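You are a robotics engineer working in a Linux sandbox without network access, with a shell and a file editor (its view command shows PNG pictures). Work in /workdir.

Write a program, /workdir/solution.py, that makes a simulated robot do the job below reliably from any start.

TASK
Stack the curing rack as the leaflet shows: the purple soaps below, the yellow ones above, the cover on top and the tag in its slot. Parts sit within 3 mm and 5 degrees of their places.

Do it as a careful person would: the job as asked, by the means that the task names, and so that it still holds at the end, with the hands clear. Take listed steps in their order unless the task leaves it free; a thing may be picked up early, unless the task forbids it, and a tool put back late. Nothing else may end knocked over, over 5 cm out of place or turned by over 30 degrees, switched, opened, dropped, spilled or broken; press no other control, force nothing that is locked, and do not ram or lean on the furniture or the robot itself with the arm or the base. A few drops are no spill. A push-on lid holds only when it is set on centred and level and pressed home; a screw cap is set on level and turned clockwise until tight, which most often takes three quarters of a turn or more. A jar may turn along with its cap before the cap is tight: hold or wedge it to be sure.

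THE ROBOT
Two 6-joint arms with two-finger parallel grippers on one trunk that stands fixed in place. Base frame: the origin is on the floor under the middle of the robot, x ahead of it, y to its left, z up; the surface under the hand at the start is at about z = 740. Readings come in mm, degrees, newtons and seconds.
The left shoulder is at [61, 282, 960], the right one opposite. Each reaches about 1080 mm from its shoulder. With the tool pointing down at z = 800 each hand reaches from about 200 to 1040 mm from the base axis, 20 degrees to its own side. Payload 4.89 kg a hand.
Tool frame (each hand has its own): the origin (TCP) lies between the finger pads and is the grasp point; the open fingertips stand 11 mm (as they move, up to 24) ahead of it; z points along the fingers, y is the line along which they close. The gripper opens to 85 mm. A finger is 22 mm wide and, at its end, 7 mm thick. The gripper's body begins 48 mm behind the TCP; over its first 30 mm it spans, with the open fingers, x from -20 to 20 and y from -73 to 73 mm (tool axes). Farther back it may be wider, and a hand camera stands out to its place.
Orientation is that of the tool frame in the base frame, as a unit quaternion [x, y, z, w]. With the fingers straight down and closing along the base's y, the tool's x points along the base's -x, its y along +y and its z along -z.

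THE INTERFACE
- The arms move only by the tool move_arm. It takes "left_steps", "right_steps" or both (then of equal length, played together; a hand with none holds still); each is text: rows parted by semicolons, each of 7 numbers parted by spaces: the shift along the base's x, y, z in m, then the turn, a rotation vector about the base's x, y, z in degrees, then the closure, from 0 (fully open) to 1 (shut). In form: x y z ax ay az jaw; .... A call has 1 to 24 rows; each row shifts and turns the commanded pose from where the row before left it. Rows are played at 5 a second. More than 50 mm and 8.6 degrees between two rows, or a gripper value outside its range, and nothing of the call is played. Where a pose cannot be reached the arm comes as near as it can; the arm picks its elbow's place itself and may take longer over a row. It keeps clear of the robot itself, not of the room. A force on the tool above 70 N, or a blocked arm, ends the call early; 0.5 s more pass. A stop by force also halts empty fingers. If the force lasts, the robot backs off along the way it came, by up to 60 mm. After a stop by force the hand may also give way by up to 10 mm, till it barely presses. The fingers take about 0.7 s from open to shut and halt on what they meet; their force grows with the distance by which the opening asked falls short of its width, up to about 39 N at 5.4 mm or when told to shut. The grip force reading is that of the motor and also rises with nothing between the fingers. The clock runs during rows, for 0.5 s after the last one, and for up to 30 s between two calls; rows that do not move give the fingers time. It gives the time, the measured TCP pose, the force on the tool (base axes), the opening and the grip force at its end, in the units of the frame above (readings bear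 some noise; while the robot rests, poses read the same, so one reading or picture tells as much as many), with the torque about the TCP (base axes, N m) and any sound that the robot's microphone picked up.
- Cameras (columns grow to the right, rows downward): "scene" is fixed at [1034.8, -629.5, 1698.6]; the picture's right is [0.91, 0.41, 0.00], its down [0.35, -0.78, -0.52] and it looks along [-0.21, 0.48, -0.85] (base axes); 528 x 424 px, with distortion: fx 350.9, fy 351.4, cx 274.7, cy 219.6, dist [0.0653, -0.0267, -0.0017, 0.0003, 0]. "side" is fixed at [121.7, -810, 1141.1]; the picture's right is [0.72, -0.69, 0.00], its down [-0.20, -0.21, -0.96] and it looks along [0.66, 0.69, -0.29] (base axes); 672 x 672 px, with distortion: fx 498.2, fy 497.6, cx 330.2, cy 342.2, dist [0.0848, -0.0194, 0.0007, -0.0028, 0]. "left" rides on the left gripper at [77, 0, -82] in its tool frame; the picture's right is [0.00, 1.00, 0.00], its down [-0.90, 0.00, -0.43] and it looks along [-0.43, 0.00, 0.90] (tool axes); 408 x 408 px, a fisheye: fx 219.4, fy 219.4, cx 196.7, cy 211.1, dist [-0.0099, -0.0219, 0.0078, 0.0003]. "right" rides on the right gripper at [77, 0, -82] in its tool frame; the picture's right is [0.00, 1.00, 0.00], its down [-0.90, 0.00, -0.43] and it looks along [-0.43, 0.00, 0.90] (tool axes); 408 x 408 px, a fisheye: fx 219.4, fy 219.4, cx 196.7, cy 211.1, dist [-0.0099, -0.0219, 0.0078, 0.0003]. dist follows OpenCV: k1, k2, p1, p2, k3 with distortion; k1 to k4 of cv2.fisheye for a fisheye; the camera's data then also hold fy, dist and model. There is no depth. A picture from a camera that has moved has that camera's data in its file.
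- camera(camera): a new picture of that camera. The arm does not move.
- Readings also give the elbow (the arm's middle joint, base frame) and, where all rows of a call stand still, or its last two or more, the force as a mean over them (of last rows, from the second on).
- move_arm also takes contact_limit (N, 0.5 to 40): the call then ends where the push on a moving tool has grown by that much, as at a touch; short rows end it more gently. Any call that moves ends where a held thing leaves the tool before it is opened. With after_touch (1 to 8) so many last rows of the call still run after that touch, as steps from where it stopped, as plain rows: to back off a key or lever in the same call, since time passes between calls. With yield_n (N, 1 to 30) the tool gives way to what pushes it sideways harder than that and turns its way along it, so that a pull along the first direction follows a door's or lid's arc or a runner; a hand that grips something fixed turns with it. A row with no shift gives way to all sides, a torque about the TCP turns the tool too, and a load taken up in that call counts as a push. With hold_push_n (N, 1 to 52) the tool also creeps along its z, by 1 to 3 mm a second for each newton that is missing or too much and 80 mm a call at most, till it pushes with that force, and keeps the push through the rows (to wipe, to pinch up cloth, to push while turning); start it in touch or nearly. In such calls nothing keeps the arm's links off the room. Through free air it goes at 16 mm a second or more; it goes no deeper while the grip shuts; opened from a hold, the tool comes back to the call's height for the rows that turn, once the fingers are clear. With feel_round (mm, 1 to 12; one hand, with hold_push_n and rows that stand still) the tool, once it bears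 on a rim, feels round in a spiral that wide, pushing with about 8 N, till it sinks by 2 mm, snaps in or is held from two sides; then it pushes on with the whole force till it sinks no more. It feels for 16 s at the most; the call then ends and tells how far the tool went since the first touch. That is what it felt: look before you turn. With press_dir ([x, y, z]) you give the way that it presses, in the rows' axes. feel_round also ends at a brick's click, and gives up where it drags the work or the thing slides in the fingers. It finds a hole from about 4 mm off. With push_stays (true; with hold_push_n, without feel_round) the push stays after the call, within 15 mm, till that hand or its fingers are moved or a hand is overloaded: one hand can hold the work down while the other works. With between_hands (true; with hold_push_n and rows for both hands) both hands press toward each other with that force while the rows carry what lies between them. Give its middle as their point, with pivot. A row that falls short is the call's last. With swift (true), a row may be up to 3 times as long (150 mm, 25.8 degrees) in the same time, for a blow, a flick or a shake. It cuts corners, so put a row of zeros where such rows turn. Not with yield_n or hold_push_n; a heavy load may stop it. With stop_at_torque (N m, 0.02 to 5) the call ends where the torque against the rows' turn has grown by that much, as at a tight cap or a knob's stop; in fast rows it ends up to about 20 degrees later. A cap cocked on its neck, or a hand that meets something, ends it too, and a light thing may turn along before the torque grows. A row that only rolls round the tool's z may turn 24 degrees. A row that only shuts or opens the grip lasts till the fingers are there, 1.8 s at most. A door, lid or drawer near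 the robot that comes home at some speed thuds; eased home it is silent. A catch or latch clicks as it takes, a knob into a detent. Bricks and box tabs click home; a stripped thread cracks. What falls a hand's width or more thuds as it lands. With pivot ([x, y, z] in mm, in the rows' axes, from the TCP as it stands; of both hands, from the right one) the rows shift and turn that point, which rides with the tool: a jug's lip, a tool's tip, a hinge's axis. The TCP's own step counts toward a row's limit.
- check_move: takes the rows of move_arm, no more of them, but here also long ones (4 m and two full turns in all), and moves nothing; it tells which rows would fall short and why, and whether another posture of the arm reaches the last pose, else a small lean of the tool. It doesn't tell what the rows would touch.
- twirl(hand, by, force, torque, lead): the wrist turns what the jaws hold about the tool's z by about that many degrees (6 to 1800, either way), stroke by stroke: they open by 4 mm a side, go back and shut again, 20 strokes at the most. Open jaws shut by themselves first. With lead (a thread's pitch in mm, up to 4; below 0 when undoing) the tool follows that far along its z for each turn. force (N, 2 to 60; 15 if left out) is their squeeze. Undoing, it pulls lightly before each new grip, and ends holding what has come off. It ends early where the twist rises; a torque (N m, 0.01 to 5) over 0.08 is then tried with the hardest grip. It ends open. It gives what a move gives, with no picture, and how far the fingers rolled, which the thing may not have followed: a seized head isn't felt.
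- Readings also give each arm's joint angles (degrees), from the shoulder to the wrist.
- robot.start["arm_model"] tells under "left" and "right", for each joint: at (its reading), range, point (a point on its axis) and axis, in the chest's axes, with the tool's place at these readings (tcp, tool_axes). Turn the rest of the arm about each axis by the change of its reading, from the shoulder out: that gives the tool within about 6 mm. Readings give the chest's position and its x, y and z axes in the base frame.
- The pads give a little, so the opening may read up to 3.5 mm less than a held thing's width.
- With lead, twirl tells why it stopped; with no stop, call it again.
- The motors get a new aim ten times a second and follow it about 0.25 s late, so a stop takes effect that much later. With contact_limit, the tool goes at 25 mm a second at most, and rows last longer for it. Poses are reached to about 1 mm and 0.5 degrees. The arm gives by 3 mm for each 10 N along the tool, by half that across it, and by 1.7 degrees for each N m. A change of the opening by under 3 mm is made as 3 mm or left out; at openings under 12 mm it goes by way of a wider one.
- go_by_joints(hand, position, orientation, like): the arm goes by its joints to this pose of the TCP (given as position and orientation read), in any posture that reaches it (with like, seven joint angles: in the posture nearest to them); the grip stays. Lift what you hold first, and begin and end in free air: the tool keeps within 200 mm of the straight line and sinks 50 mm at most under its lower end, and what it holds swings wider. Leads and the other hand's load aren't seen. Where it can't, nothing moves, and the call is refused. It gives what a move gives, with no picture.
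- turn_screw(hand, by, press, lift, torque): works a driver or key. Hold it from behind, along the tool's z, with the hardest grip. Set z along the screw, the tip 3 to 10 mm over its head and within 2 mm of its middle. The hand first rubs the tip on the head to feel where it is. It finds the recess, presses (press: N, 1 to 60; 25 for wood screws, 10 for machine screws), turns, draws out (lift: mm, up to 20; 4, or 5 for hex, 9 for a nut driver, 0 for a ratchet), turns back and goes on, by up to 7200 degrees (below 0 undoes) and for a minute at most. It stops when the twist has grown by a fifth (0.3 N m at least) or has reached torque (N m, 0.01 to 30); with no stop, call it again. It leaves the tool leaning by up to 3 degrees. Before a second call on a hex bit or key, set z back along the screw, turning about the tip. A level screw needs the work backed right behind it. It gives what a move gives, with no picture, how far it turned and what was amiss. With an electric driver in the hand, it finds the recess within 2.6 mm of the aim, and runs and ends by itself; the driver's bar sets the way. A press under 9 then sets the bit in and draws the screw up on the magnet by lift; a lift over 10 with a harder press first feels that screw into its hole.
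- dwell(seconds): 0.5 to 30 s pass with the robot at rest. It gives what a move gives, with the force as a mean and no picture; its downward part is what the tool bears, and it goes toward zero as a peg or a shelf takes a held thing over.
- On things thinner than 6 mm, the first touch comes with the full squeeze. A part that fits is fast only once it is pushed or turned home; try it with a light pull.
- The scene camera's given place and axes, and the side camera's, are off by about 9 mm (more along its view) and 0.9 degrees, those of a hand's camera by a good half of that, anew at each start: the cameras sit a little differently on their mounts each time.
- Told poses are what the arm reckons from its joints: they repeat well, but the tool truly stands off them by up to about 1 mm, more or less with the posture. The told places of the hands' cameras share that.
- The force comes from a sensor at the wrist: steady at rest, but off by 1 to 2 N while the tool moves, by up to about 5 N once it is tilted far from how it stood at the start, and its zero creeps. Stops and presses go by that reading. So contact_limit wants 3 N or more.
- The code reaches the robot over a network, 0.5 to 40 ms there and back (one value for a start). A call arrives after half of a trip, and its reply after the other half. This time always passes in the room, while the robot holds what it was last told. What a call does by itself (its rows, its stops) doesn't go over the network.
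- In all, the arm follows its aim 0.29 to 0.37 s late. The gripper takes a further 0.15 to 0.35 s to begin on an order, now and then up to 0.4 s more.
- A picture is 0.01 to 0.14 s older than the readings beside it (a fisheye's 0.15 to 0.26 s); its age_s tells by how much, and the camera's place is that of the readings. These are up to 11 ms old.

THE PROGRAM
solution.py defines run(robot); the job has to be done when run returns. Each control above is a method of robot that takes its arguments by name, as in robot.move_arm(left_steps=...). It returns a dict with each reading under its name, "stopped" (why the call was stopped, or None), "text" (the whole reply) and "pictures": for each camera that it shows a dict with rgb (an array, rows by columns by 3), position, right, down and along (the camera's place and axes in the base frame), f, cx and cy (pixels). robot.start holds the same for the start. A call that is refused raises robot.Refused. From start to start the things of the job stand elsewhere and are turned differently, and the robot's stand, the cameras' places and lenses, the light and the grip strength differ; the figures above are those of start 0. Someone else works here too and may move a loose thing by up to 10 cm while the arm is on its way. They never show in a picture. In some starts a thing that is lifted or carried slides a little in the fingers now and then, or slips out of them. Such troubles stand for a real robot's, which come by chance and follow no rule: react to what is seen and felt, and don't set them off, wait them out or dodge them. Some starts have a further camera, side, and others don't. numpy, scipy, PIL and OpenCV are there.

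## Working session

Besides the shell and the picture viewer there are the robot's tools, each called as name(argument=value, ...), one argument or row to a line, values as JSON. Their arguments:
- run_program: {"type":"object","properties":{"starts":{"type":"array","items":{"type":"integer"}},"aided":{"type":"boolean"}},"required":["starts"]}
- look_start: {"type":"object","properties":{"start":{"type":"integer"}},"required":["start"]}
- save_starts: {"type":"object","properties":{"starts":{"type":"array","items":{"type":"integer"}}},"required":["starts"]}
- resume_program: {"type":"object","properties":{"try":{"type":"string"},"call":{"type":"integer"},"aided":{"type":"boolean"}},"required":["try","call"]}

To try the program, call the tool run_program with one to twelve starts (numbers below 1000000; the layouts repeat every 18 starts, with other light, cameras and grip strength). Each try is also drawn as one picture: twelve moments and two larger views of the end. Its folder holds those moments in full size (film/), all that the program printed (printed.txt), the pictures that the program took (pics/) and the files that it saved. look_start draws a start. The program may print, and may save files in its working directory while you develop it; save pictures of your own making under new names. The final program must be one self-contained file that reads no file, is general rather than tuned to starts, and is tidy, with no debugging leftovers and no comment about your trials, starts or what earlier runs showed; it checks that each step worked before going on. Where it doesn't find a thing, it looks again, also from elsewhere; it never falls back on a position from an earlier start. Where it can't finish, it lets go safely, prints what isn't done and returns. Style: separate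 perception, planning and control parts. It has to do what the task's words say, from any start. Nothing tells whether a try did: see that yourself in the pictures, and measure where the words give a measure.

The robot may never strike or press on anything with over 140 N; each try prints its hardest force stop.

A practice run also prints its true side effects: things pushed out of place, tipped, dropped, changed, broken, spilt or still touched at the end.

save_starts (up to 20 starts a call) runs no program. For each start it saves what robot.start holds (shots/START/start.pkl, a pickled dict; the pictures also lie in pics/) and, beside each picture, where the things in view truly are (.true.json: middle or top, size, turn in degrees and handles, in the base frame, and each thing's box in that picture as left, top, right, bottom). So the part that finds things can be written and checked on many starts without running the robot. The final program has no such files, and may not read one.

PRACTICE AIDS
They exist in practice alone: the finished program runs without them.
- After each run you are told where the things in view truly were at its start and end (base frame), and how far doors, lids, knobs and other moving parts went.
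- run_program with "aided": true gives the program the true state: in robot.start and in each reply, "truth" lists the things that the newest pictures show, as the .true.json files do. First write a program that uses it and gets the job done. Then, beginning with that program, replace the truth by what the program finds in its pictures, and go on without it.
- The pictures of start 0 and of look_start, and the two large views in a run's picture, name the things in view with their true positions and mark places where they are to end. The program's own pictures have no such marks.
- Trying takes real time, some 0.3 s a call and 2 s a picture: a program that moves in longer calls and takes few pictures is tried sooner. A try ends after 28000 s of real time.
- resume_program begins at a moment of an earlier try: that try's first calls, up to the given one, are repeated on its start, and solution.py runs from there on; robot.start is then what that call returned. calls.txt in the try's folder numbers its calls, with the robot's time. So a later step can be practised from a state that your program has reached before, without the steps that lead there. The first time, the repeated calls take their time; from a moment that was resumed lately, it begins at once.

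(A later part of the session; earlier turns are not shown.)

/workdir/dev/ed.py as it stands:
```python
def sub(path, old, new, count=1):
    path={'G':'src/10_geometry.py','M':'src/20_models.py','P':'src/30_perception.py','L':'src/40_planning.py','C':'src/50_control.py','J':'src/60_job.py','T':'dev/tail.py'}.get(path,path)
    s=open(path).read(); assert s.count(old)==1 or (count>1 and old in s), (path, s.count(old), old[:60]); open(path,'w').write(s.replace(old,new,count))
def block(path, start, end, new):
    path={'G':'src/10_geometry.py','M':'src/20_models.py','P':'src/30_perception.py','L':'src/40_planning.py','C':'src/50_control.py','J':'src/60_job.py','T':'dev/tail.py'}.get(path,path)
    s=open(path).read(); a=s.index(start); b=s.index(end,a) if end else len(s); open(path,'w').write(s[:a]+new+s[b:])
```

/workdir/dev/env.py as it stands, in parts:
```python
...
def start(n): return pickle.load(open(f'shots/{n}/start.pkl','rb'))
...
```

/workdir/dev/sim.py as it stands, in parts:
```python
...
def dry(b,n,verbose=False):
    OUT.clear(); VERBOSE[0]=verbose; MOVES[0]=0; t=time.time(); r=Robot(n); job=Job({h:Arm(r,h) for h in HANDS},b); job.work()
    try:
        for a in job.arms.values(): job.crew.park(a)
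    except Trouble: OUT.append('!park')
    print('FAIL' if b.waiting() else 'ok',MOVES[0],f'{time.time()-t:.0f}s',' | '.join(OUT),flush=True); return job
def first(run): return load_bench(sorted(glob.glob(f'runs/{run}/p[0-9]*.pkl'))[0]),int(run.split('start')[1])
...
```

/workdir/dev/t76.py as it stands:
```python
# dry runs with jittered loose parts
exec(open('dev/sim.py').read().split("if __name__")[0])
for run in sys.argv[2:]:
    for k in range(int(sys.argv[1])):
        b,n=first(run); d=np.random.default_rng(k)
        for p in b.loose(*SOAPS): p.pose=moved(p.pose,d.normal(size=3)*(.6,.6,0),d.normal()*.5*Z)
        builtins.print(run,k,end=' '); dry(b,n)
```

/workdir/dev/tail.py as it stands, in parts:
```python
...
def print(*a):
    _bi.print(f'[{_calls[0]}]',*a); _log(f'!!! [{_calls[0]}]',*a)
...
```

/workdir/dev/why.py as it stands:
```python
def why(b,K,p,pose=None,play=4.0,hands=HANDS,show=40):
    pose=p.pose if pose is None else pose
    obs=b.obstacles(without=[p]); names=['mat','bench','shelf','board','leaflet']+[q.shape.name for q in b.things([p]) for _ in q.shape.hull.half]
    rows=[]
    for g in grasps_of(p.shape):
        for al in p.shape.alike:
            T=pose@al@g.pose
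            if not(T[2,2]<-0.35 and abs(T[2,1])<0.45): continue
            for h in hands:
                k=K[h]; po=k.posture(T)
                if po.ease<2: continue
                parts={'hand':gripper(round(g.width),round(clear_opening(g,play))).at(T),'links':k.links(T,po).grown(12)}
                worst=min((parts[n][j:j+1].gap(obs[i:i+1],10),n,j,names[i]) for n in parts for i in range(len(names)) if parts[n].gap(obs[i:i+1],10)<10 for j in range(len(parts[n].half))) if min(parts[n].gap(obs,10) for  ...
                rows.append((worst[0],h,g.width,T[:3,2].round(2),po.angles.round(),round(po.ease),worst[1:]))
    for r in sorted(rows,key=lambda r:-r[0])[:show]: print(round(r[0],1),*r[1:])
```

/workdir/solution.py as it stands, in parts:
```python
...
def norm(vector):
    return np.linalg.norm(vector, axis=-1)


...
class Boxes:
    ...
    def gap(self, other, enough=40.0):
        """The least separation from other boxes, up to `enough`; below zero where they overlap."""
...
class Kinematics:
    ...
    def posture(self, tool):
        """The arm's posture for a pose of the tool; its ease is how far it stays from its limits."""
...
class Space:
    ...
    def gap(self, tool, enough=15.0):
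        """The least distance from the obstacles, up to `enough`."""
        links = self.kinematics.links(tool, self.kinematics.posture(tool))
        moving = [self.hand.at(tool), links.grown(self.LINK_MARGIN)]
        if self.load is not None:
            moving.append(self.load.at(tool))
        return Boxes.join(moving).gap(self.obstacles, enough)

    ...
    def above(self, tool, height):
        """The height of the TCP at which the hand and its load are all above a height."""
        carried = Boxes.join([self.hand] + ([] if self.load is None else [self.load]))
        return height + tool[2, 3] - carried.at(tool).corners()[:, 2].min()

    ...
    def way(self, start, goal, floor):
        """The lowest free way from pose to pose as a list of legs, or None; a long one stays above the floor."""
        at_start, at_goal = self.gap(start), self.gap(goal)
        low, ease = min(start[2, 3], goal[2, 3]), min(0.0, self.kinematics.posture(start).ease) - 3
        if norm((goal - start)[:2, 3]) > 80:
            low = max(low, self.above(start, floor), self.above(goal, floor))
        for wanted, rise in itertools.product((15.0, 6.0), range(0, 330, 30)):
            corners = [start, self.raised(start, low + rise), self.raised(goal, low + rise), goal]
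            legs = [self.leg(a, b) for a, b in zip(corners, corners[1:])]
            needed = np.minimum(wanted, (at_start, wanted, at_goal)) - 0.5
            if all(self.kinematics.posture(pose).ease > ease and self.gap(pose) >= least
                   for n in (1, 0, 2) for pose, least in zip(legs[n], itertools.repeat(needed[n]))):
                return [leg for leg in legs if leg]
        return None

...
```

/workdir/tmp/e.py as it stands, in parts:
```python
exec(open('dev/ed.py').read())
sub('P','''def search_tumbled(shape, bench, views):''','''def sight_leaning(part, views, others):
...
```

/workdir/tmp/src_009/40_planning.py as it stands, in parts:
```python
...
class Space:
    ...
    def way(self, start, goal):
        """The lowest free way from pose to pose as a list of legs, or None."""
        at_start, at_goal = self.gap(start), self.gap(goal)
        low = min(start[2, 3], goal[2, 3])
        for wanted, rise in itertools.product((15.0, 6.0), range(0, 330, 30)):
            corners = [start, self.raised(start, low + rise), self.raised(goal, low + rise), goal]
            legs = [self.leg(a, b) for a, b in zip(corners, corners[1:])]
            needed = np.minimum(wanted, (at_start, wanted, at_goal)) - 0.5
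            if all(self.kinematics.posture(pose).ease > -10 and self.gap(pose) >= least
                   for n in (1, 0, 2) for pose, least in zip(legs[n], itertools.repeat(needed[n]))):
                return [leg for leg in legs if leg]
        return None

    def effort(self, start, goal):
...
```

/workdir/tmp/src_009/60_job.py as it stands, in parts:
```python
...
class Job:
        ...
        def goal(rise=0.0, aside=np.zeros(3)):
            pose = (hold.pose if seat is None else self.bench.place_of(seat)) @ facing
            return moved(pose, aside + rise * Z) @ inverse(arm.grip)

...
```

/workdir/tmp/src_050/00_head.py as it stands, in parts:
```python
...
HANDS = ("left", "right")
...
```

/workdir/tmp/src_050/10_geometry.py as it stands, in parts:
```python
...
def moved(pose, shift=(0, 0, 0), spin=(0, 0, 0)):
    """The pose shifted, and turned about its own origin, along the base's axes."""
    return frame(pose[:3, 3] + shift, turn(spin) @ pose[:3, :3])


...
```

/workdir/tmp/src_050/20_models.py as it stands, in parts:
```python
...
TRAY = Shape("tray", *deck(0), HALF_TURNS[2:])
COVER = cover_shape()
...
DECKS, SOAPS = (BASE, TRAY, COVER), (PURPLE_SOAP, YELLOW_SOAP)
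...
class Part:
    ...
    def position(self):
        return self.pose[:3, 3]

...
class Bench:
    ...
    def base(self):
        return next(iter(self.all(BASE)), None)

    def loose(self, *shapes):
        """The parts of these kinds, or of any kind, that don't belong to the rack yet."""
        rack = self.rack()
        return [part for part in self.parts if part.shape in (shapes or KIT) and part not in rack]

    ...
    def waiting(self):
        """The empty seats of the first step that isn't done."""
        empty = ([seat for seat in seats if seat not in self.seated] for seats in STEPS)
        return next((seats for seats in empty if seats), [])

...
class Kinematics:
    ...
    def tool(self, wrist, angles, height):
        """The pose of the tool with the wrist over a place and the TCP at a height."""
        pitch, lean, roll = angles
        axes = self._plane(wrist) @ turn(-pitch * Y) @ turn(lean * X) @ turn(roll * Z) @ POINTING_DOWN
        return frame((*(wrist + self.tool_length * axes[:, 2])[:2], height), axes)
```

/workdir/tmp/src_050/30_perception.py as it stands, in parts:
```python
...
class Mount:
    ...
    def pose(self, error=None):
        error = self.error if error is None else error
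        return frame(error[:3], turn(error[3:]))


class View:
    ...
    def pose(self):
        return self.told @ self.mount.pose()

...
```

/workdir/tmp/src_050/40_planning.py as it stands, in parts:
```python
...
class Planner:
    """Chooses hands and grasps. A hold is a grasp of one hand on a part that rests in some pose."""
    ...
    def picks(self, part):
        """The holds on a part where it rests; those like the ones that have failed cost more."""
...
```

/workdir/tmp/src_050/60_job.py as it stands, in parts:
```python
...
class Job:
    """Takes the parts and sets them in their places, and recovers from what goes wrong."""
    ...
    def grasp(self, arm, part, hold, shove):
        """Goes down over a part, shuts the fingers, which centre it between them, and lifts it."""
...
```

```bash
cd /workdir && cp solution.py tmp/final_050.py && python3 - <<'EOF'
exec(open('dev/ed.py').read())
sub('L','''        """The lowest free way from pose to pose as a list of legs, or None; a long one stays above the floor."""
        at_start, at_goal = self.gap(start), self.gap(goal)
        low, ease = min(start[2, 3], goal[2, 3]), min(0.0, self.kinematics.posture(start).ease) - 3
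        if norm((goal - start)[:2, 3]) > 80:
            low = max(low, self.above(start, floor), self.above(goal, floor))
        for wanted, rise in itertools.product((15.0, 6.0), range(0, 330, 30)):
''','''        """The lowest free way from pose to pose as a list of legs, or None.

        A long one stays above the floor. A short one may, if need be, come as near to things as its ends do.
        """
        at_start, at_goal, margins = self.gap(start), self.gap(goal), [15.0, 6.0]
        low, ease = min(start[2, 3], goal[2, 3]), min(0.0, self.kinematics.posture(start).ease) - 3
        if norm((goal - start)[:2, 3]) > 80:
            low = max(low, self.above(start, floor), self.above(goal, floor))
        elif 0 < min(at_start, at_goal) < 6:
            margins.append(min(at_start, at_goal))
        for wanted, rise in itertools.product(margins, range(0, 330, 30)):
''')
EOF
python3 - <<'EOF'
import glob,re
best={}
for d in sorted(glob.glob('/workdir/runs/*_start*')):
    r=d.split('/')[-1]
    if int(r[:3])>=35 and glob.glob(d+'/p[0-9]*.pkl') and r[:3] in ('035','036','037','047','048','057'):
        best.setdefault(int(r.split('start')[1])%18,[]).append(r)
for k in sorted(best): print(k,best[k])
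EOF
(python3 dev/t76.py 6 037_start207 > tmp/j0.txt 2>&1 &  python3 dev/t76.py 6 047_start225 > tmp/j1.txt 2>&1; wait); cat tmp/j0.txt tmp/j1.txt
```

```text
0 ['036_start216', '048_start234']
1 ['036_start217', '048_start235']
2 ['035_start200', '037_start218', '047_start218', '047_start236', '048_start236', '057_start1100', '057_start308']
3 ['035_start201', '037_start219', '057_start2037']
4 ['035_start202', '037_start220', '057_start310']
5 ['035_start203', '037_start221', '057_start3029', '057_start311']
6 ['035_start204', '048_start222', '057_start312']
7 ['035_start205', '047_start223', '057_start313']
8 ['035_start206', '047_start224', '057_start314']
9 ['035_start207', '037_start207', '047_start225']
10 ['035_start208', '047_start226']
11 ['036_start209', '047_start227']
12 ['036_start210', '048_start228']
13 ['036_start211', '037_start211', '048_start229']
14 ['036_start212', '037_start212', '048_start230']
15 ['036_start213', '047_start231']
16 ['036_start214', '048_start232']
17 ['036_start215', '037_start215', '048_start233']
037_start207 0 ok 21 82s 
037_start207 1 ok 23 86s 
037_start207 2 ok 23 83s 
037_start207 3 ok 21 73s 
037_start207 4 ok 21 75s 
037_start207 5 ok 22 81s 
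047_start225 0 ok 22 76s 
047_start225 1 ok 22 76s 
047_start225 2 ok 22 74s 
047_start225 3 ok 22 74s 
047_start225 4 ok 22 76s 
047_start225 5 ok 21 82s 
```

```bash
cd /workdir && cat > dev/t79.py <<'EOF'
# dry runs with everything jittered
exec(open('dev/sim.py').read().split("if __name__")[0])
a,z=map(int,sys.argv[1].split(':'))
for k in range(a,z):
    for run in sys.argv[2:]:
        b,n=first(run); d=np.random.default_rng(100+k+1000*n)
        for p in b.loose(*SOAPS,TRAY,COVER): p.pose=moved(p.pose,d.normal(size=3)*(.8,.8,.2),d.normal()*.6*Z)
        b.mat.pose=moved(b.mat.pose,d.normal(size=3)*(2,2,.3),d.normal()*.2*Z)
        builtins.print(run,n%18,k,end=' '); dry(b,n)
EOF
A="048_start234 048_start235 057_start308 057_start2037 057_start310 057_start311 057_start312 057_start313 057_start314"
B="047_start225 047_start226 047_start227 048_start228 048_start229 048_start230 047_start231 048_start232 048_start233"
export OMP_NUM_THREADS=1 OPENBLAS_NUM_THREADS=1
python3 dev/t79.py 0:4 $A > tmp/j0.txt 2>&1 &
python3 dev/t79.py 0:4 $B > tmp/j1.txt 2>&1 &
wait; cat tmp/j0.txt tmp/j1.txt | cut -c1-220
```

```text
Still running in the background as job /tmp/bash_jobs.1000/f356ee578a47 (pid 18207).
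```

```bash
cd /workdir && sleep 570; cat tmp/j0.txt tmp/j1.txt | cut -c1-220
```

```text
048_start234 0 0 ok 20 70s b1
048_start235 1 0 ok 22 75s 
057_start308 2 0 ok 20 48s shove16
057_start2037 3 0 ok 20 66s 
057_start310 4 0 ok 20 74s 
057_start311 5 0 ok 25 94s 
057_start312 6 0 ok 23 74s 
057_start313 7 0 ok 22 84s b2
057_start314 8 0 ok 22 83s pos> r20 0/0
048_start234 0 1 ok 20 69s b1
048_start235 1 1 ok 22 73s 
057_start308 2 1 ok 20 47s shove15
057_start2037 3 1 ok 21 72s 
057_start310 4 1 ok 20 75s 
057_start311 5 1 ok 25 90s 
057_start312 6 1 ok 23 69s 
057_start313 7 1 ok 23 99s b2
057_start314 8 1 ok 22 86s pos> r20 0/0
048_start234 0 2 ok 20 73s b1
048_start235 1 2 ok 22 76s 
057_start308 2 2 ok 20 48s shove15
057_start2037 3 2 ok 20 69s 
057_start310 4 2 ok 20 76s 
057_start311 5 2 ok 25 92s 
057_start312 6 2 ok 23 74s 
057_start313 7 2 ok 23 97s b2
057_start314 8 2 ok 22 83s pos> r20 0/0
048_start234 0 3 ok 20 70s b1
048_start235 1 3 ok 22 70s 
057_start308 2 3 ok 20 44s shove16
057_start2037 3 3 ok 20 60s 
057_start310 4 3 ok 20 71s 
047_start225 9 0 ok 21 83s 
047_start226 10 0 ok 23 87s 
047_start227 11 0 ok 21 70s 
048_start228 12 0 ok 20 68s b1
048_start229 13 0 ok 22 81s 
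048_start230 14 0 ok 20 77s 
047_start231 15 0 ok 21 74s shove5
048_start232 16 0 ok 22 85s 
048_start233 17 0 ok 21 79s b1 | b1
047_start225 9 1 ok 21 71s 
047_start226 10 1 ok 23 83s 
047_start227 11 1 ok 21 71s 
048_start228 12 1 ok 20 68s b1
048_start229 13 1 ok 22 87s b1
048_start230 14 1 ok 20 71s 
047_start231 15 1 ok 21 71s shove7
048_start232 16 1 ok 21 80s 
048_start233 17 1 ok 21 81s b1 | b1
047_start225 9 2 FAIL 4 108s !no purple soap can be brought to its place.@ | !no purple soap can be brought to its place.@ | !no purple soap can be brought to its place.@ | !no purple soap can be brought to its place.@ |
047_start226 10 2 ok 23 88s 
047_start227 11 2 ok 21 69s 
048_start228 12 2 ok 20 70s b1
048_start229 13 2 ok 22 80s 
048_start230 14 2 ok 20 73s 
047_start231 15 2 ok 21 71s 
048_start232 16 2 ok 21 77s 
048_start233 17 2 ok 21 80s b1 | b1
047_start225 9 3 ok 21 70s 
047_start226 10 3 ok 23 80s 
047_start227 11 3 ok 21 62s 
048_start228 12 3 ok 20 62s b1
```

```bash
cd /workdir && cat > dev/t80.py <<'EOF'
exec(open('dev/sim.py').read().split("if __name__")[0])
exec(open('dev/why.py').read())
run,k='047_start225',2
b,n=first(run); d=np.random.default_rng(100+k+1000*n)
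for p in b.loose(*SOAPS,TRAY,COVER): p.pose=moved(p.pose,d.normal(size=3)*(.8,.8,.2),d.normal()*.6*Z)
b.mat.pose=moved(b.mat.pose,d.normal(size=3)*(2,2,.3),d.normal()*.2*Z)
Job.PATIENCE=1.9
job=dry(b,n,True)
K={h:a.kinematics for h,a in job.arms.items()}
builtins.print('mat',b.mat.position.round(),b.mat.pose[:3,0].round(2),'base',b.base.position.round())
pl=Planner(b,K,list(HANDS))
seats=b.waiting()
for p in b.loose(seats[0].shape):
    builtins.print(p.shape.name,p.position.round(),[(k,round(h.cost,1),h.grasp.width,h.opening,h.tool[:3,2].round(2)) for k,h in pl.picks(p).items()])
    why(b,K,p,play=2.0,show=25)
EOF
time python3 dev/t80.py; python3 dev/sim.py -v 047_start225 037_start207; grep "move " runs/047_start225/log.txt | head -12
```

```text
FAIL 4 62s tag l2 0/0 | pur l26 0/0 | pur> l58 15/15 | pur l80 45/45 | !no purple soap can be brought to its place.@ | !no purple soap can be brought to its place.@
mat [844. -30. 749.] [ 1.  0. -0.] base [838. -27. 749.]
purple soap [821. 405. 763.] []
-0.3 left 58.0 [-0.13  0.68 -0.72] [-15.  41. -67.] 21 ('hand', 12, 'purple soap')
-0.3 left 58.0 [-0.13  0.68 -0.72] [-15.  41. 113.] 21 ('hand', 13, 'purple soap')
-0.4 left 58.0 [-0.11  0.54 -0.83] [ -9.  32. -73.] 27 ('hand', 12, 'purple soap')
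-0.4 left 58.0 [-0.11  0.54 -0.83] [ -9.  32. 107.] 27 ('hand', 13, 'purple soap')
-0.6 left 58.0 [-0.13  0.68 -0.72] [-15.  41. -68.] 21 ('hand', 12, 'purple soap')
-0.6 left 58.0 [-0.13  0.68 -0.72] [-15.  41. 112.] 21 ('hand', 13, 'purple soap')
-0.6 left 58.0 [-0.08  0.39 -0.92] [ -5.  23. -78.] 29 ('hand', 12, 'purple soap')
-0.6 left 58.0 [-0.08  0.39 -0.92] [ -5.  23. 102.] 29 ('hand', 13, 'purple soap')
-0.7 left 58.0 [-0.11  0.54 -0.83] [ -9.  32. -73.] 27 ('hand', 12, 'purple soap')
-0.7 left 58.0 [-0.11  0.54 -0.83] [ -9.  32. 107.] 27 ('hand', 13, 'purple soap')
-0.7 left 58.0 [-0.05  0.23 -0.97] [ -2.  13. -82.] 31 ('hand', 12, 'purple soap')
-0.7 left 58.0 [-0.05  0.23 -0.97] [-2. 13. 98.] 31 ('hand', 13, 'purple soap')
-0.7 left 58.0 [-0.08  0.39 -0.92] [ -5.  23. -78.] 29 ('hand', 12, 'purple soap')
-0.7 left 58.0 [-0.08  0.39 -0.92] [ -5.  23. 102.] 29 ('hand', 13, 'purple soap')
-0.8 left 58.0 [-0.05  0.23 -0.97] [ -2.  13. -82.] 31 ('hand', 12, 'purple soap')
-0.8 left 58.0 [-0.05  0.23 -0.97] [-2. 13. 98.] 31 ('hand', 13, 'purple soap')
-0.8 left 58.0 [-0.01  0.06 -1.  ] [ -0.   4. -85.] 33 ('hand', 12, 'purple soap')
-0.8 left 58.0 [-0.01  0.06 -1.  ] [-0.  4. 95.] 33 ('hand', 13, 'purple soap')
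-0.8 left 58.0 [-0.01  0.06 -1.  ] [ -0.   4. -85.] 33 ('hand', 12, 'purple soap')
-0.8 left 58.0 [-0.01  0.06 -1.  ] [-0.  4. 95.] 33 ('hand', 13, 'purple soap')
-0.8 left 58.0 [-0.01  0.06 -1.  ] [ -0.   4. -85.] 33 ('hand', 12, 'purple soap')
-0.8 left 58.0 [-0.01  0.06 -1.  ] [-0.  4. 95.] 33 ('hand', 13, 'purple soap')
-0.8 left 58.0 [-0.05  0.23 -0.97] [ -2.  13. -82.] 32 ('hand', 12, 'purple soap')
-0.8 left 58.0 [-0.05  0.23 -0.97] [-2. 13. 98.] 32 ('hand', 13, 'purple soap')
-0.9 left 58.0 [-0.08  0.39 -0.92] [ -5.  23. -78.] 30 ('hand', 12, 'purple soap')
purple soap [754. 412. 761.] []
3.3 left 80.0 [ 0.82  0.02 -0.58] [ 54. -11.   2.] 26 ('links', 2, 'shelf')
0.4 left 80.0 [ 0.82  0.02 -0.58] [ 54. -11.   2.] 27 ('hand', 30, 'bench')
-0.8 left 80.0 [ 0.9   0.05 -0.43] [ 64. -10.   4.] 28 ('hand', 30, 'bench')
-1.6 left 58.0 [-0.08  0.6  -0.8 ] [ -9.  36. -76.] 26 ('hand', 13, 'purple soap')
-1.6 left 58.0 [-0.08  0.6  -0.8 ] [ -9.  36. 104.] 26 ('hand', 12, 'purple soap')
-1.6 left 80.0 [ 0.71 -0.01 -0.71] [ 44. -11.  -0.] 27 ('links', 2, 'shelf')
-1.7 left 80.0 [ 0.71 -0.01 -0.71] [ 44. -11.  -0.] 28 ('links', 2, 'shelf')
-1.7 left 80.0 [ 0.71 -0.01 -0.71] [ 44. -11.   0.] 29 ('links', 2, 'shelf')
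-1.8 left 58.0 [-0.06  0.45 -0.89] [ -5.  27. -81.] 35 ('hand', 13, 'purple soap')
-1.8 left 58.0 [-0.06  0.45 -0.89] [-5. 27. 99.] 35 ('hand', 12, 'purple soap')
-1.9 left 58.0 [-0.04  0.29 -0.96] [ -2.  17. -85.] 40 ('hand', 13, 'purple soap')
-1.9 left 58.0 [-0.04  0.29 -0.96] [-2. 17. 95.] 40 ('hand', 12, 'purple soap')
-1.9 left 58.0 [-0.06  0.45 -0.89] [ -4.  27. -81.] 35 ('hand', 13, 'purple soap')
-1.9 left 58.0 [-0.06  0.45 -0.89] [-4. 27. 99.] 35 ('hand', 12, 'purple soap')
-2.0 left 58.0 [-0.04  0.29 -0.96] [ -2.  17. -85.] 40 ('hand', 13, 'purple soap')
-2.0 left 58.0 [-0.04  0.29 -0.96] [-2. 17. 95.] 40 ('hand', 12, 'purple soap')
-2.0 left 58.0 [-0.02  0.12 -0.99] [ -1.   7. -89.] 41 ('hand', 13, 'purple soap')
-2.0 left 58.0 [-0.02  0.12 -0.99] [-1.  7. 91.] 41 ('hand', 12, 'purple soap')
-2.0 left 58.0 [-0.02  0.12 -0.99] [ -1.   7. -89.] 41 ('hand', 13, 'purple soap')
-2.0 left 58.0 [-0.02  0.12 -0.99] [-1.  7. 91.] 41 ('hand', 12, 'purple soap')
-2.0 left 58.0 [-0.02  0.12 -0.99] [ -1.   7. -89.] 41 ('hand', 13, 'purple soap')
-2.0 left 58.0 [-0.02  0.12 -0.99] [-1.  7. 91.] 41 ('hand', 12, 'purple soap')
-2.1 left 58.0 [-0.04  0.29 -0.96] [ -2.  17. -86.] 40 ('hand', 13, 'purple soap')
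-2.1 left 58.0 [-0.04  0.29 -0.96] [-2. 17. 94.] 40 ('hand', 12, 'purple soap')
-2.8 left 58.0 [-0.08  0.6  -0.8 ] [ -8.  37. -78.] 25 ('hand', 13, 'purple soap')
047_start225 ok 23 115s tag l2 0/0 | pur l26 0/0 | pur> l58 15/15 | pur l80 45/45 | pur> l58 44/55 | pur> l58 0/0 | pur l80 55/35 | pur> l58 7/15 | pur r80 45/45 | pos l20 0/0 | pos r20 0/0 | pos r20 15/15 | pos l20 15/15 | tra l26 0/0 | yel r26 0/0 | yel r80 14/15 | yel r80 55/35 | yel r80 65/25 | pos l20 0/0 | pos r20 0/0 | pos r20 15/15 | pos l20 15/15 | cov r79 15/15
037_start207 FAIL 4 154s tag l2 7/0 | pur l26 0/0 | pur> l58 15/15 | pur l80 45/45 | !no purple soap can be brought to its place.@ | !no purple soap can be brought to its place.@ | !no purple soap can be brought to its place.@ | !no purple soap can be brought to its place.@ | !no purple soap can be brought to its place.@ | !no purple soap can be brought to its place.@
move [60] t332 tag [708. -27. 769.] tag left 2.0 [-0.  0. -1.] [-0.  0. -1.] cpu1
move [84] t405 purple soap [803. 333. 778.] purple soap 4 left 26.0 [ 0.  0. -1.] [ 0.  0. -1.] cpu3
move [106] t460 purple soap [781. 260. 762.] None left 58.0 [-0.25 -0.07 -0.97] [-0.26 -0.   -0.97] cpu6
move [121] t494 purple soap [808. 254. 762.] purple soap 2 left 80.0 [-0.    0.71 -0.71] [-0.   -0.71 -0.71] cpu2
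move [143] t558 purple soap [822. 405. 763.] None left 58.0 [-0.15  0.67 -0.72] [-0.41 -0.71 -0.57] cpu12
move [161] t621 purple soap [809. 184. 762.] None left 58.0 [-0. -0. -1.] [-0. -0. -1.] cpu7
move [178] t661 purple soap [809. 184. 762.] purple soap 3 left 80.0 [-0.41 -0.71 -0.57] [-0.   -0.57 -0.82] cpu2
move [200] t717 purple soap [752. 412. 761.] None left 58.0 [-0.03  0.12 -0.99] [-0.26 -0.   -0.97] cpu4
move [216] t758 purple soap [808. 254. 762.] purple soap 1 right 80.0 [-0.    0.71 -0.71] [ 0.    0.71 -0.71] cpu1
move [240] t841 post [713.  69. 795.] lower post 3 left 20.0 [ 0.  0. -1.] [ 0.  0. -1.] cpu13
move [262] t908 post [ 713. -122.  795.] lower post 4 right 20.0 [-0. -0. -1.] [ 0.  0. -1.] cpu11
move [282] t979 post [ 713. -176.  795.] lower post 2 right 20.0 [ 0.25 -0.07 -0.97] [ 0.25  0.07 -0.97] cpu10
real	1m6.574s
user	0m43.970s
sys	0m0.048s
```

```bash
cd /workdir && python3 - <<'EOF'
import cv2,numpy as np
ims=[cv2.imread(f'shots/9/pics/000_{c}.png') for c in ('scene','side','left')]
ims=[cv2.resize(i,None,fx=640/i.shape[0],fy=640/i.shape[0]) for i in ims]
cv2.imwrite('tmp/a.png',np.hstack(ims))
EOF
```

```text
(no output)
```

View /workdir/tmp/a.png

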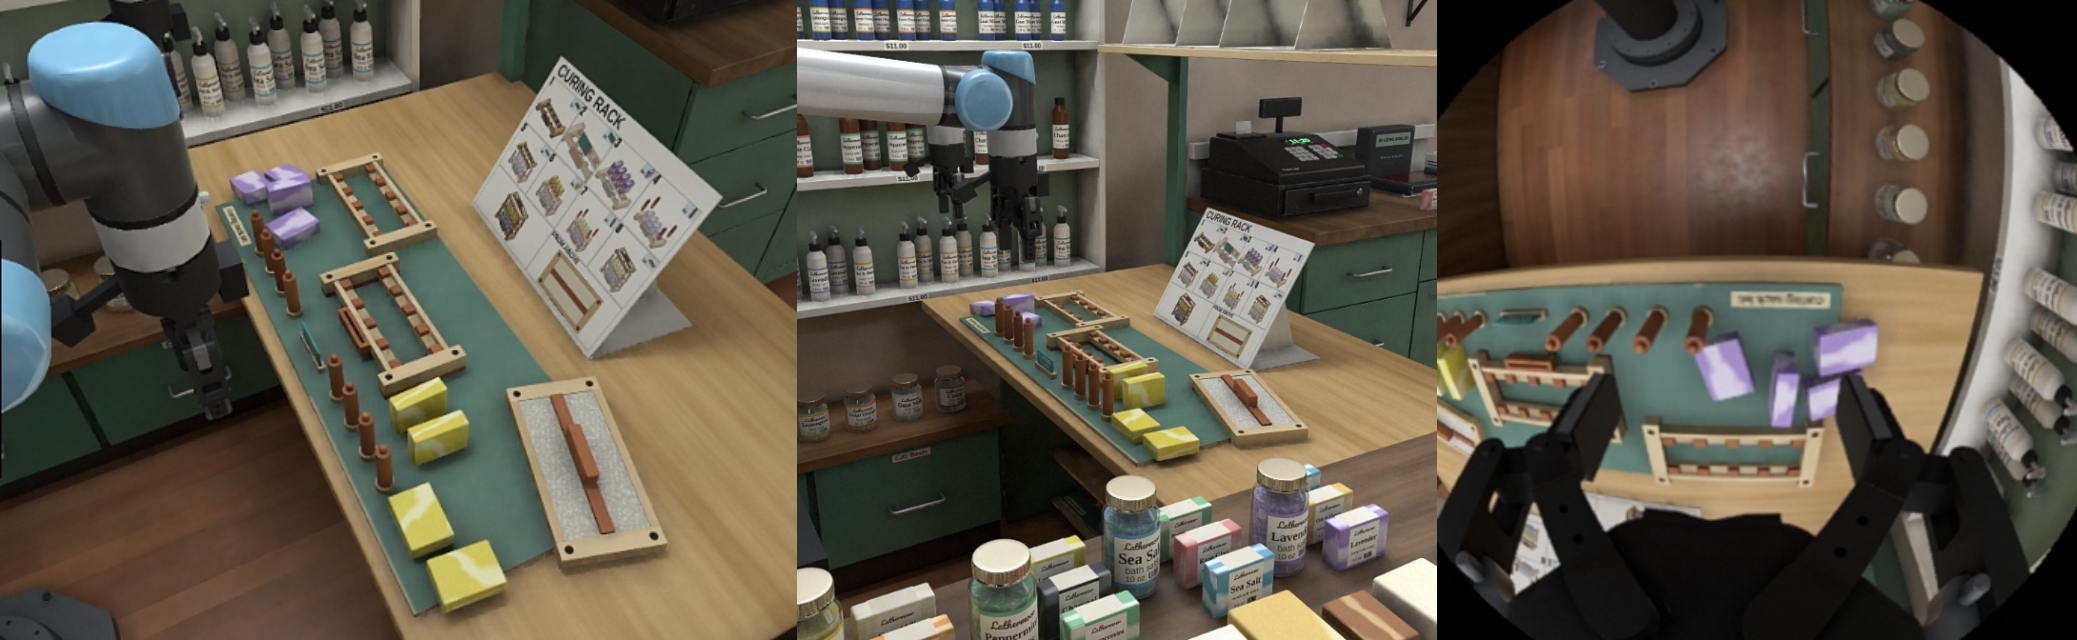

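```bash
cd /workdir && cat src/00_head.py src/10_geometry.py; sed -n '/^def sight_tumbled/,$p' src/30_perception.py; tail -n 5 tmp/j0.txt tmp/j1.txt
```

```text
"""Stacks the soap curing rack: tag, purple soaps, posts, tray, yellow soaps, posts, cover.

The file has five parts: geometry, models, perception, planning and control.
Lengths are in mm and angles in degrees; poses are 4 x 4 matrices in the robot's base frame.
"""
import contextlib
import copy
import functools
import itertools
from collections import namedtuple

import cv2
import numpy as np
from scipy.spatial.transform import Rotation

HANDS = ("left", "right")
X, Y, Z = np.eye(3)


class Trouble(Exception):
    """A step did not work."""


# ======================================================================================
# Geometry
# ======================================================================================

def turn(vector):
    """The rotation matrix of a rotation vector in degrees."""
    return cv2.Rodrigues(np.radians(np.asarray(vector, float)))[0]


def turn_of(rotation):
    """The rotation vector, in degrees, of a rotation matrix."""
    return Rotation.from_matrix(rotation).as_rotvec(degrees=True)


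def frame(position=(0, 0, 0), rotation=np.eye(3)):
    pose = np.eye(4)
    pose[:3, :3], pose[:3, 3] = rotation, position
    return pose


def inverse(pose):
    return frame(-pose[:3, :3].T @ pose[:3, 3], pose[:3, :3].T)


def apply(pose, points):
    return np.asarray(points, float) @ pose[:3, :3].T + pose[:3, 3]


def moved(pose, shift=(0, 0, 0), spin=(0, 0, 0)):
    """The pose shifted, and turned about its own origin, along the base's axes."""
    return frame(pose[:3, 3] + shift, turn(spin) @ pose[:3, :3])


def difference(pose, goal):
    """The shift and the turn that take a pose to a goal."""
    return goal[:3, 3] - pose[:3, 3], turn_of(goal[:3, :3] @ pose[:3, :3].T)


def between(start, end, share):
    shift, spin = difference(start, end)
    return moved(start, share * shift, share * spin)


def norm(vector):
    return np.linalg.norm(vector, axis=-1)


def unit(vector):
    vector = np.asarray(vector, float)
    return vector / np.maximum(norm(vector), 1e-12)[..., None]


def cross(a, b):
    """The cross product of two single vectors."""
    return np.array([a[1] * b[2] - a[2] * b[1], a[2] * b[0] - a[0] * b[2], a[0] * b[1] - a[1] * b[0]])


def heading(vector):
    return np.degrees(np.arctan2(vector[1], vector[0]))


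def tool_axes(closing, pointing):
    """The orientation of a tool that closes along one direction and points along another."""
    return np.column_stack([cross(closing, pointing), closing, pointing])


class Boxes:
    """Oriented boxes: their middles (n, 3), axes (n, 3, 3) and half sizes (n, 3)."""

    def __init__(self, middle, axes, half):
        self.middle, self.axes, self.half = middle, axes, half

    @classmethod
    def spanning(cls, spans):
        """Axis-aligned boxes from rows of x0, x1, y0, y1, z0, z1."""
        spans = np.array(spans, float).reshape(-1, 3, 2)
        return cls(spans.mean(2), np.tile(np.eye(3), (len(spans), 1, 1)), np.ptp(spans, axis=2) / 2)

    @classmethod
    def bar(cls, start, end, across, half_across, half_other):
        """One box from a point to another; `across` is square to that line."""
        start, end = np.asarray(start, float), np.asarray(end, float)
        axes = tool_axes(np.asarray(across, float), unit(end - start))
        return cls((start + end)[None] / 2, axes[None],
                   np.array([[half_other, half_across, norm(end - start) / 2]]))

    @classmethod
    def join(cls, many):
        many = list(many) or [cls.spanning([])]
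        return cls(*(np.concatenate([getattr(b, key) for b in many]) for key in ("middle", "axes", "half")))

    def __getitem__(self, which):
        return Boxes(self.middle[which], self.axes[which], self.half[which])

    def at(self, pose):
        return Boxes(apply(pose, self.middle), pose[:3, :3] @ self.axes, self.half)

    def grown(self, by):
        return Boxes(self.middle, self.axes, self.half + by)

    def corners(self):
        signs = np.array(list(itertools.product((-1, 1), repeat=3)))
        local = signs * self.half[:, None]
        return (self.middle[:, None] + np.einsum("nij,nkj->nki", self.axes, local)).reshape(-1, 3)

    def gap(self, other, enough=40.0):
        """The least separation from other boxes, up to `enough`; below zero where they overlap."""
        reach, other_reach = (np.einsum("nij,nj->ni", np.abs(b.axes), b.half) for b in (self, other))
        apart = np.abs(self.middle[:, None] - other.middle) - reach[:, None] - other_reach
        i, j = np.nonzero(apart.max(2) < enough)
        if not len(i):
            return enough
        a, b = self.axes[i].transpose(0, 2, 1), other.axes[j].transpose(0, 2, 1)
        crossed = np.cross(a[:, :, None], b[:, None]).reshape(-1, 9, 3)
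        ways = np.concatenate([a, b, unit(crossed) * (norm(crossed) > 1e-3)[..., None]], 1)
        spans = sum((np.abs(ways @ axes.transpose(0, 2, 1)) * half[:, None]).sum(2)
                    for axes, half in ((a, self.half[i]), (b, other.half[j])))
        gaps = np.abs(ways @ (other.middle[j] - self.middle[i])[..., None])[..., 0] - spans
        return min(enough, np.where(spans > 0, gaps, -np.inf).max(1).min())

    def cast(self, origin, rays, round_):
        """Distance, box and normal of the first hit of each ray; `round_` boxes are rods along z."""
        depth, which, normal = np.full(len(rays), np.inf), np.full(len(rays), -1), np.zeros((len(rays), 3))
        offset = self.middle - origin
        along = rays @ offset.T
        radius = norm(self.half)
        r, b = np.nonzero(((offset ** 2).sum(1) - along ** 2 < radius ** 2) & (along > -radius))
        if not len(r):
            return depth, which, normal
        start = -np.einsum("nji,nj->ni", self.axes, offset)[b]
        way = np.einsum("nji,nj->ni", self.axes[b], rays[r])
        way[np.abs(way) < 1e-9] = 1e-9
        centre, extent = -start / way, self.half[b] / np.abs(way)
        rod = round_[b]
        flat = (way[rod, :2] ** 2).sum(1)
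        nearest = -(start[rod, :2] * way[rod, :2]).sum(1) / flat
        inside = self.half[b][rod, 0] ** 2 - ((start[rod, :2] + nearest[:, None] * way[rod, :2]) ** 2).sum(1)
        centre[rod, :2] = nearest[:, None]
        extent[rod, :2] = np.where(inside > 0, np.sqrt(np.abs(inside) / flat), -1.0)[:, None]
        enter, face = (centre - extent).max(1), (centre - extent).argmax(1)
        hits = np.nonzero((enter < (centre + extent).min(1)) & (enter > 0))[0]
        hits = hits[np.argsort(-enter[hits])]
        local = -np.eye(3)[face[hits]] * np.sign(way[hits])
        side = rod[hits] & (face[hits] < 2)
        local[side] = unit((start[hits] + enter[hits, None] * way[hits])[side] * (1, 1, 0))
        depth[r[hits]], which[r[hits]] = enter[hits], b[hits]
        normal[r[hits]] = np.einsum("nij,nj->ni", self.axes[b[hits]], local)
        return depth, which, normal


def sight_tumbled(part, views, others):
    """Fits a part that may lie at any slant, from a rough pose."""
    for spread in (4.0, 2.5, 1.5):
        slant = 100 * spread / part.shape.size.max()
        seen = sight(part, best_views(part, views), others, (spread, spread, spread, slant, slant, slant))
        part = Part(part.shape, seen.pose)
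    return seen


def sight_leaning(part, views, others):
    """Fits a part that may have been knocked aslant in its seat; a post tips about its foot."""
    if part.shape is not POST:
        return sight_tumbled(part, views, others)
    foot = part.position - POST_BODY / 2 * Z
    tipped = [Part(POST, frame(foot + 0.17 * lean * Z, turn(lean * turn(way * Z) @ X)) @ frame(-foot) @ part.pose)
              for lean in (8, 15, 22, 30) for way in range(0, 360, 30)]
    tipped.sort(key=lambda post: -likeness(post, views, others))
    return max((sight(post, views, others, (2, 2, 2, 3, 3, 3)) for post in tipped[:3]), key=lambda seen: seen.merit)


def search_tumbled(shape, bench, views):
    """Looks for one more part of a kind, at any height and slant."""
    poses = tumbled_proposals(shape, Surplus(views, bench, shape.key), bench.mat)[:8]
    sightings = [sight_tumbled(Part(shape, pose), views, bench.things()) for pose in poses]
    for seen in sorted(sightings, key=lambda seen: -seen.merit):
        part, clear = Part(shape, seen.pose), seen.convincing and seen.edges > 0.58 and seen.count > 250
        if clear and has_room(part, bench.all(shape), 0.7 * shape.size.min()):
            return part
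    return None


def sight_at_rest(part, views, others, mat):
    """Fits a loose part; it is taken to lie level on the mat unless the views speak against that."""
    views, others = best_views(part, views), [other for other in others if other is not part]
    free = sight(part, views, others, np.array(resting_spread(part.shape)) / 2)
    axis = free.pose[:3, np.abs(free.pose[2, :3]).argmax()]
    level_ = moved(free.pose, spin=np.degrees(cross(axis * np.sign(axis[2]), Z)))
    level_ = moved(level_, (mat.position[2] - part.shape.hull.at(level_).corners()[:, 2].min()) * Z)
    flat = sight(Part(part.shape, level_), views, others, (2, 2, 0.1, 0.02, 0.02, 2))
    return flat if flat.merit > free.merit - (0.2 if part.shape is TAG else 0.06) else free


def sight_near(part, view, others, doubt):
    """Fits a loose part in a near view; it lies as level as believed unless the view clearly speaks against that."""
    seen = sight(part, [view], others, (doubt, doubt, 0.5, 0.3, 0.3, 1.2 * doubt))
    if seen.edges > 0.7 or part.shape is TAG:
        return seen
    aslant = sight(part, [view], others, (doubt, doubt, 2, 3, 3, 1.2 * doubt))
    return aslant if aslant.edges > seen.edges + 0.2 else seen


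def sight_in_hand(part, view, others):
    """Fits a held part, which can slide and swing between the pads; a soap can also sit cocked there.

    One view tells little of small slides, and nothing sure of a part that is half hidden by others,
    so the part is taken to lie as believed unless it clearly doesn't.
    """
    axes, others = view.tool[:3, :3], [other for other in others if other is not part]
    _, share, count = fit(part, [view], others, (0.6, 1.0, 0.6, 0.4, 0.3, 0.4), axes, search=False)
    still = Sighting(part.shape, part.pose, share, likeness(part, [view], others), count)
    if still.edges > 0.78 or count < 0.75 * len(visible_edges(part, view, [])[0]):
        return still
    slid, turns = sight(part, [view], others, (5, 1.0, 5, 0.4, 1.0, 0.4), axes), Y
    if part.shape is not POST:
        swung = sight(part, [view], others, (5, 1.0, 5, 0.4, 6.0, 0.4), axes)
        slid = swung if swung.edges > slid.edges + 0.05 else slid
    if part.shape in SOAPS:
        cocked = sight(part, [view], others, (3, 1.0, 3, 2.5, 1.0, 2.5), axes)
        slid, turns = (cocked, np.ones(3)) if cocked.edges > slid.edges + 0.2 else (slid, turns)
    shift, spin = (axes.T @ change for change in difference(part.pose, slid.pose))
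    slid = slid._replace(pose=moved(part.pose, axes @ (shift * (1, 0, 1)), axes @ (spin * turns)))
    corners = part.shape.hull.corners()
    stride = norm(view.project(apply(slid.pose, corners)) - view.project(apply(part.pose, corners))).max()
    return slid if slid.edges > max(0.45, still.edges + 0.22) and stride > 2.5 else still


def stands_of(parts):
    """The holders that upright posts and an upright tag come in."""
    return [Part(HOLDERS[part.shape], part.pose @ (np.eye(4) if part.pose[2, 2] > 0 else HALF_TURNS[0]))
            for part in parts if part.shape in HOLDERS and abs(part.pose[2, 2]) > 0.95]


def orient_tag(tag, views, mat):
    """Turns the tag's pose so that its z points to the printed side, and its x away from the robot or down."""
    if tag.pose[2, 2] < 0.95:
        line = np.array([(0, y, z) for y in range(-28, 29, 2) for z in range(7, 17, 2)])
        upper, lower = (sum(sample(view.tones, view.project(apply(tag.pose, side * line))).mean()
                            for view in best_views(tag, views, 3)) for side in (1, -1))
        tag.pose = tag.pose @ (HALF_TURNS[0] if lower > upper else np.eye(4))
    if tag.pose[:3, 0] @ (mat.pose[:3, 0] - 3 * Z) < 0:
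        tag.pose = tag.pose @ HALF_TURNS[2]


def misfit(part, pose):
    """How far a part is from a pose, in mm and in degrees, whichever of its like sides is up."""
    if part.shape is POST:
        angle = np.degrees(np.arccos(min(1.0, abs(part.pose[:3, 2] @ pose[:3, 2]))))
    else:
        angle = min(norm(difference(part.pose, pose @ alike)[1]) for alike in part.shape.alike)
    return norm(part.position - pose[:3, 3]), angle


def astray(part, pose, doubt=0.0):
    """Whether a pose, measured with so many mm of doubt, lies too far from the place where a part belongs."""
    distance, angle = misfit(part, pose)
    return distance > 2.8 + doubt or angle > 4.5


def volume_over(bench, views, floor=0.0):
    return Volume(views, bench.mat.pose @ frame((60, 0, floor)), (330, 620), np.arange(-6, 97, 6), 3.0, 650)


def follow_mat(bench, views):
    """Fits the mat to near views of it."""
    mat, pose = bench.mat, find_mat(views)
    mat.pose = mat.pose if pose is None else pose
    for spread in (12, 3):
        mat.pose = fit(mat, views[:12], [], (spread, spread, 1e-3, 1e-3, 1e-3, spread / 6)).pose


def follow_rack(bench, views):
    """Fits the rack by its top deck, and searches for it nearby if it has been moved."""
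    deck = bench.top_deck()
    believed = deck.pose

    def fitted(pose):
        bench.shift(deck, min((pose @ alike for alike in deck.shape.alike),
                              key=lambda twin: norm(difference(believed, twin)[1])))
        for spread in (4, 1.5):
            seen = sight(deck, best_views(deck, views), bench.things(), (spread, spread, 0.5, 0.05, 0.05, spread / 2))
            bench.shift(deck, seen.pose)
        return seen

    best = fitted(believed)
    if not best.convincing:
        volume = volume_over(bench, views, believed[2, 3] - bench.mat.position[2])
        near = [pose for pose in proposals(deck.shape, volume) if norm(pose[:3, 3] - believed[:3, 3]) < 200]
        best = max([best] + [fitted(pose) for pose in near[:6]], key=lambda seen: seen.merit)
    bench.shift(deck, best.pose if best.convincing else believed)


def review_seats(bench, views, seats):
    """Empties those of the seats whose parts the views clearly show astray or gone, and returns them."""
    emptied = []
    for seat in seats:
        part, others = bench.seated[seat], bench.things(without=[bench.seated[seat]])
        showing = best_views(part, views)
        if not showing:
            continue
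        still = fit(part, showing, others, (0.8, 0.8, 0.5, 0.8, 0.8, 0.8), search=False)
        seen = sight(part, showing, others, (3, 3, 3, 3, 3, 3))
        if seen.edges < (0.7 if part.shape is POST else 0.5) and part.shape is not TAG:
            leaning = sight_leaning(part, showing, others)
            seen = leaning if leaning.edges > 0.6 and leaning.merit > seen.merit + 0.15 else seen
        if seen.convincing and seen.count > 100 and seen.edges > still.share + 0.2 and astray(part, seen.pose, 2.0):
            part.pose = seen.pose
            del bench.seated[seat]
        elif still.share < 0.5 and (gone(part, showing, others) or seen.refuted):
            bench.forget(part)
        emptied += [] if seat in bench.seated else [seat]
    return emptied


def find_in_seats(bench, views):
    """Looks whether parts that are lacking have come to lie in the seats that wait for them."""
    for seat in bench.waiting():
        part = Part(seat.shape, bench.place_of(seat))
        if seat.shape in bench.lacking() and has_room(part, bench.loose(), 3.0):
            seen = sight(part, best_views(part, views), bench.things(), (1, 1, 1, 1, 1, 1))
            if seen.convincing and seen.count > 250 and not astray(part, seen.pose, -0.8):
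                bench.parts.append(part)
                bench.seated[seat] = part


def find_lacking(bench, views):
    """Searches for the parts that are lacking: first among those that rest level, then among the fallen."""
    volume, new = volume_over(bench, views), []
    for shape, count in bench.lacking().items():
        found = search(shape, count, volume, views, bench.parts)
        bench.parts += found
        new += found
    for part in new:
        others = bench.things() + stands_of(new)
        seen = sight_at_rest(part, views, others, bench.mat)
        aslant = sight_tumbled(part, views, others) if seen.edges < 0.7 else seen
        part.pose = (aslant if aslant.edges > seen.edges + 0.15 else seen).pose
    stands = [stand for stand in stands_of(new)
              if all(norm(stand.position - other.position) > 15 for other in bench.stands)]
    bench.stands = (bench.stands + stands)[:KIT[POST] + KIT[TAG]]
    for shape in bench.lacking() if bench.base else []:
        while shape in bench.lacking() and (part := search_tumbled(shape, bench, views)):
            bench.parts.append(part)


def take_stock(bench, views):
    """Brings what is believed into line with the views, and searches for the parts that are lacking."""
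    if bench.base:
        follow_rack(bench, views)
        review_seats(bench, views, bench.open_seats())
    for part in bench.loose():
        seen = sight_at_rest(part, views, bench.things(), bench.mat)
        part.pose = seen.pose
        if not seen.convincing:
            bench.forget(part)
    if bench.base:
        find_in_seats(bench, views)
    if bench.lacking():
        find_lacking(bench, views)
    for tag in bench.loose(TAG):
        orient_tag(tag, views, bench.mat)


==> tmp/j0.txt <==
057_start2037 3 3 ok 20 60s 
057_start310 4 3 ok 20 71s 
057_start311 5 3 ok 25 105s 
057_start312 6 3 ok 23 116s 
057_start313 7 3 ok 22 153s b2

==> tmp/j1.txt <==
047_start227 11 3 ok 21 62s 
048_start228 12 3 ok 20 62s b1
048_start229 13 3 ok 22 102s 
048_start230 14 3 ok 20 122s 
047_start231 15 3 ok 21 122s shove7
```

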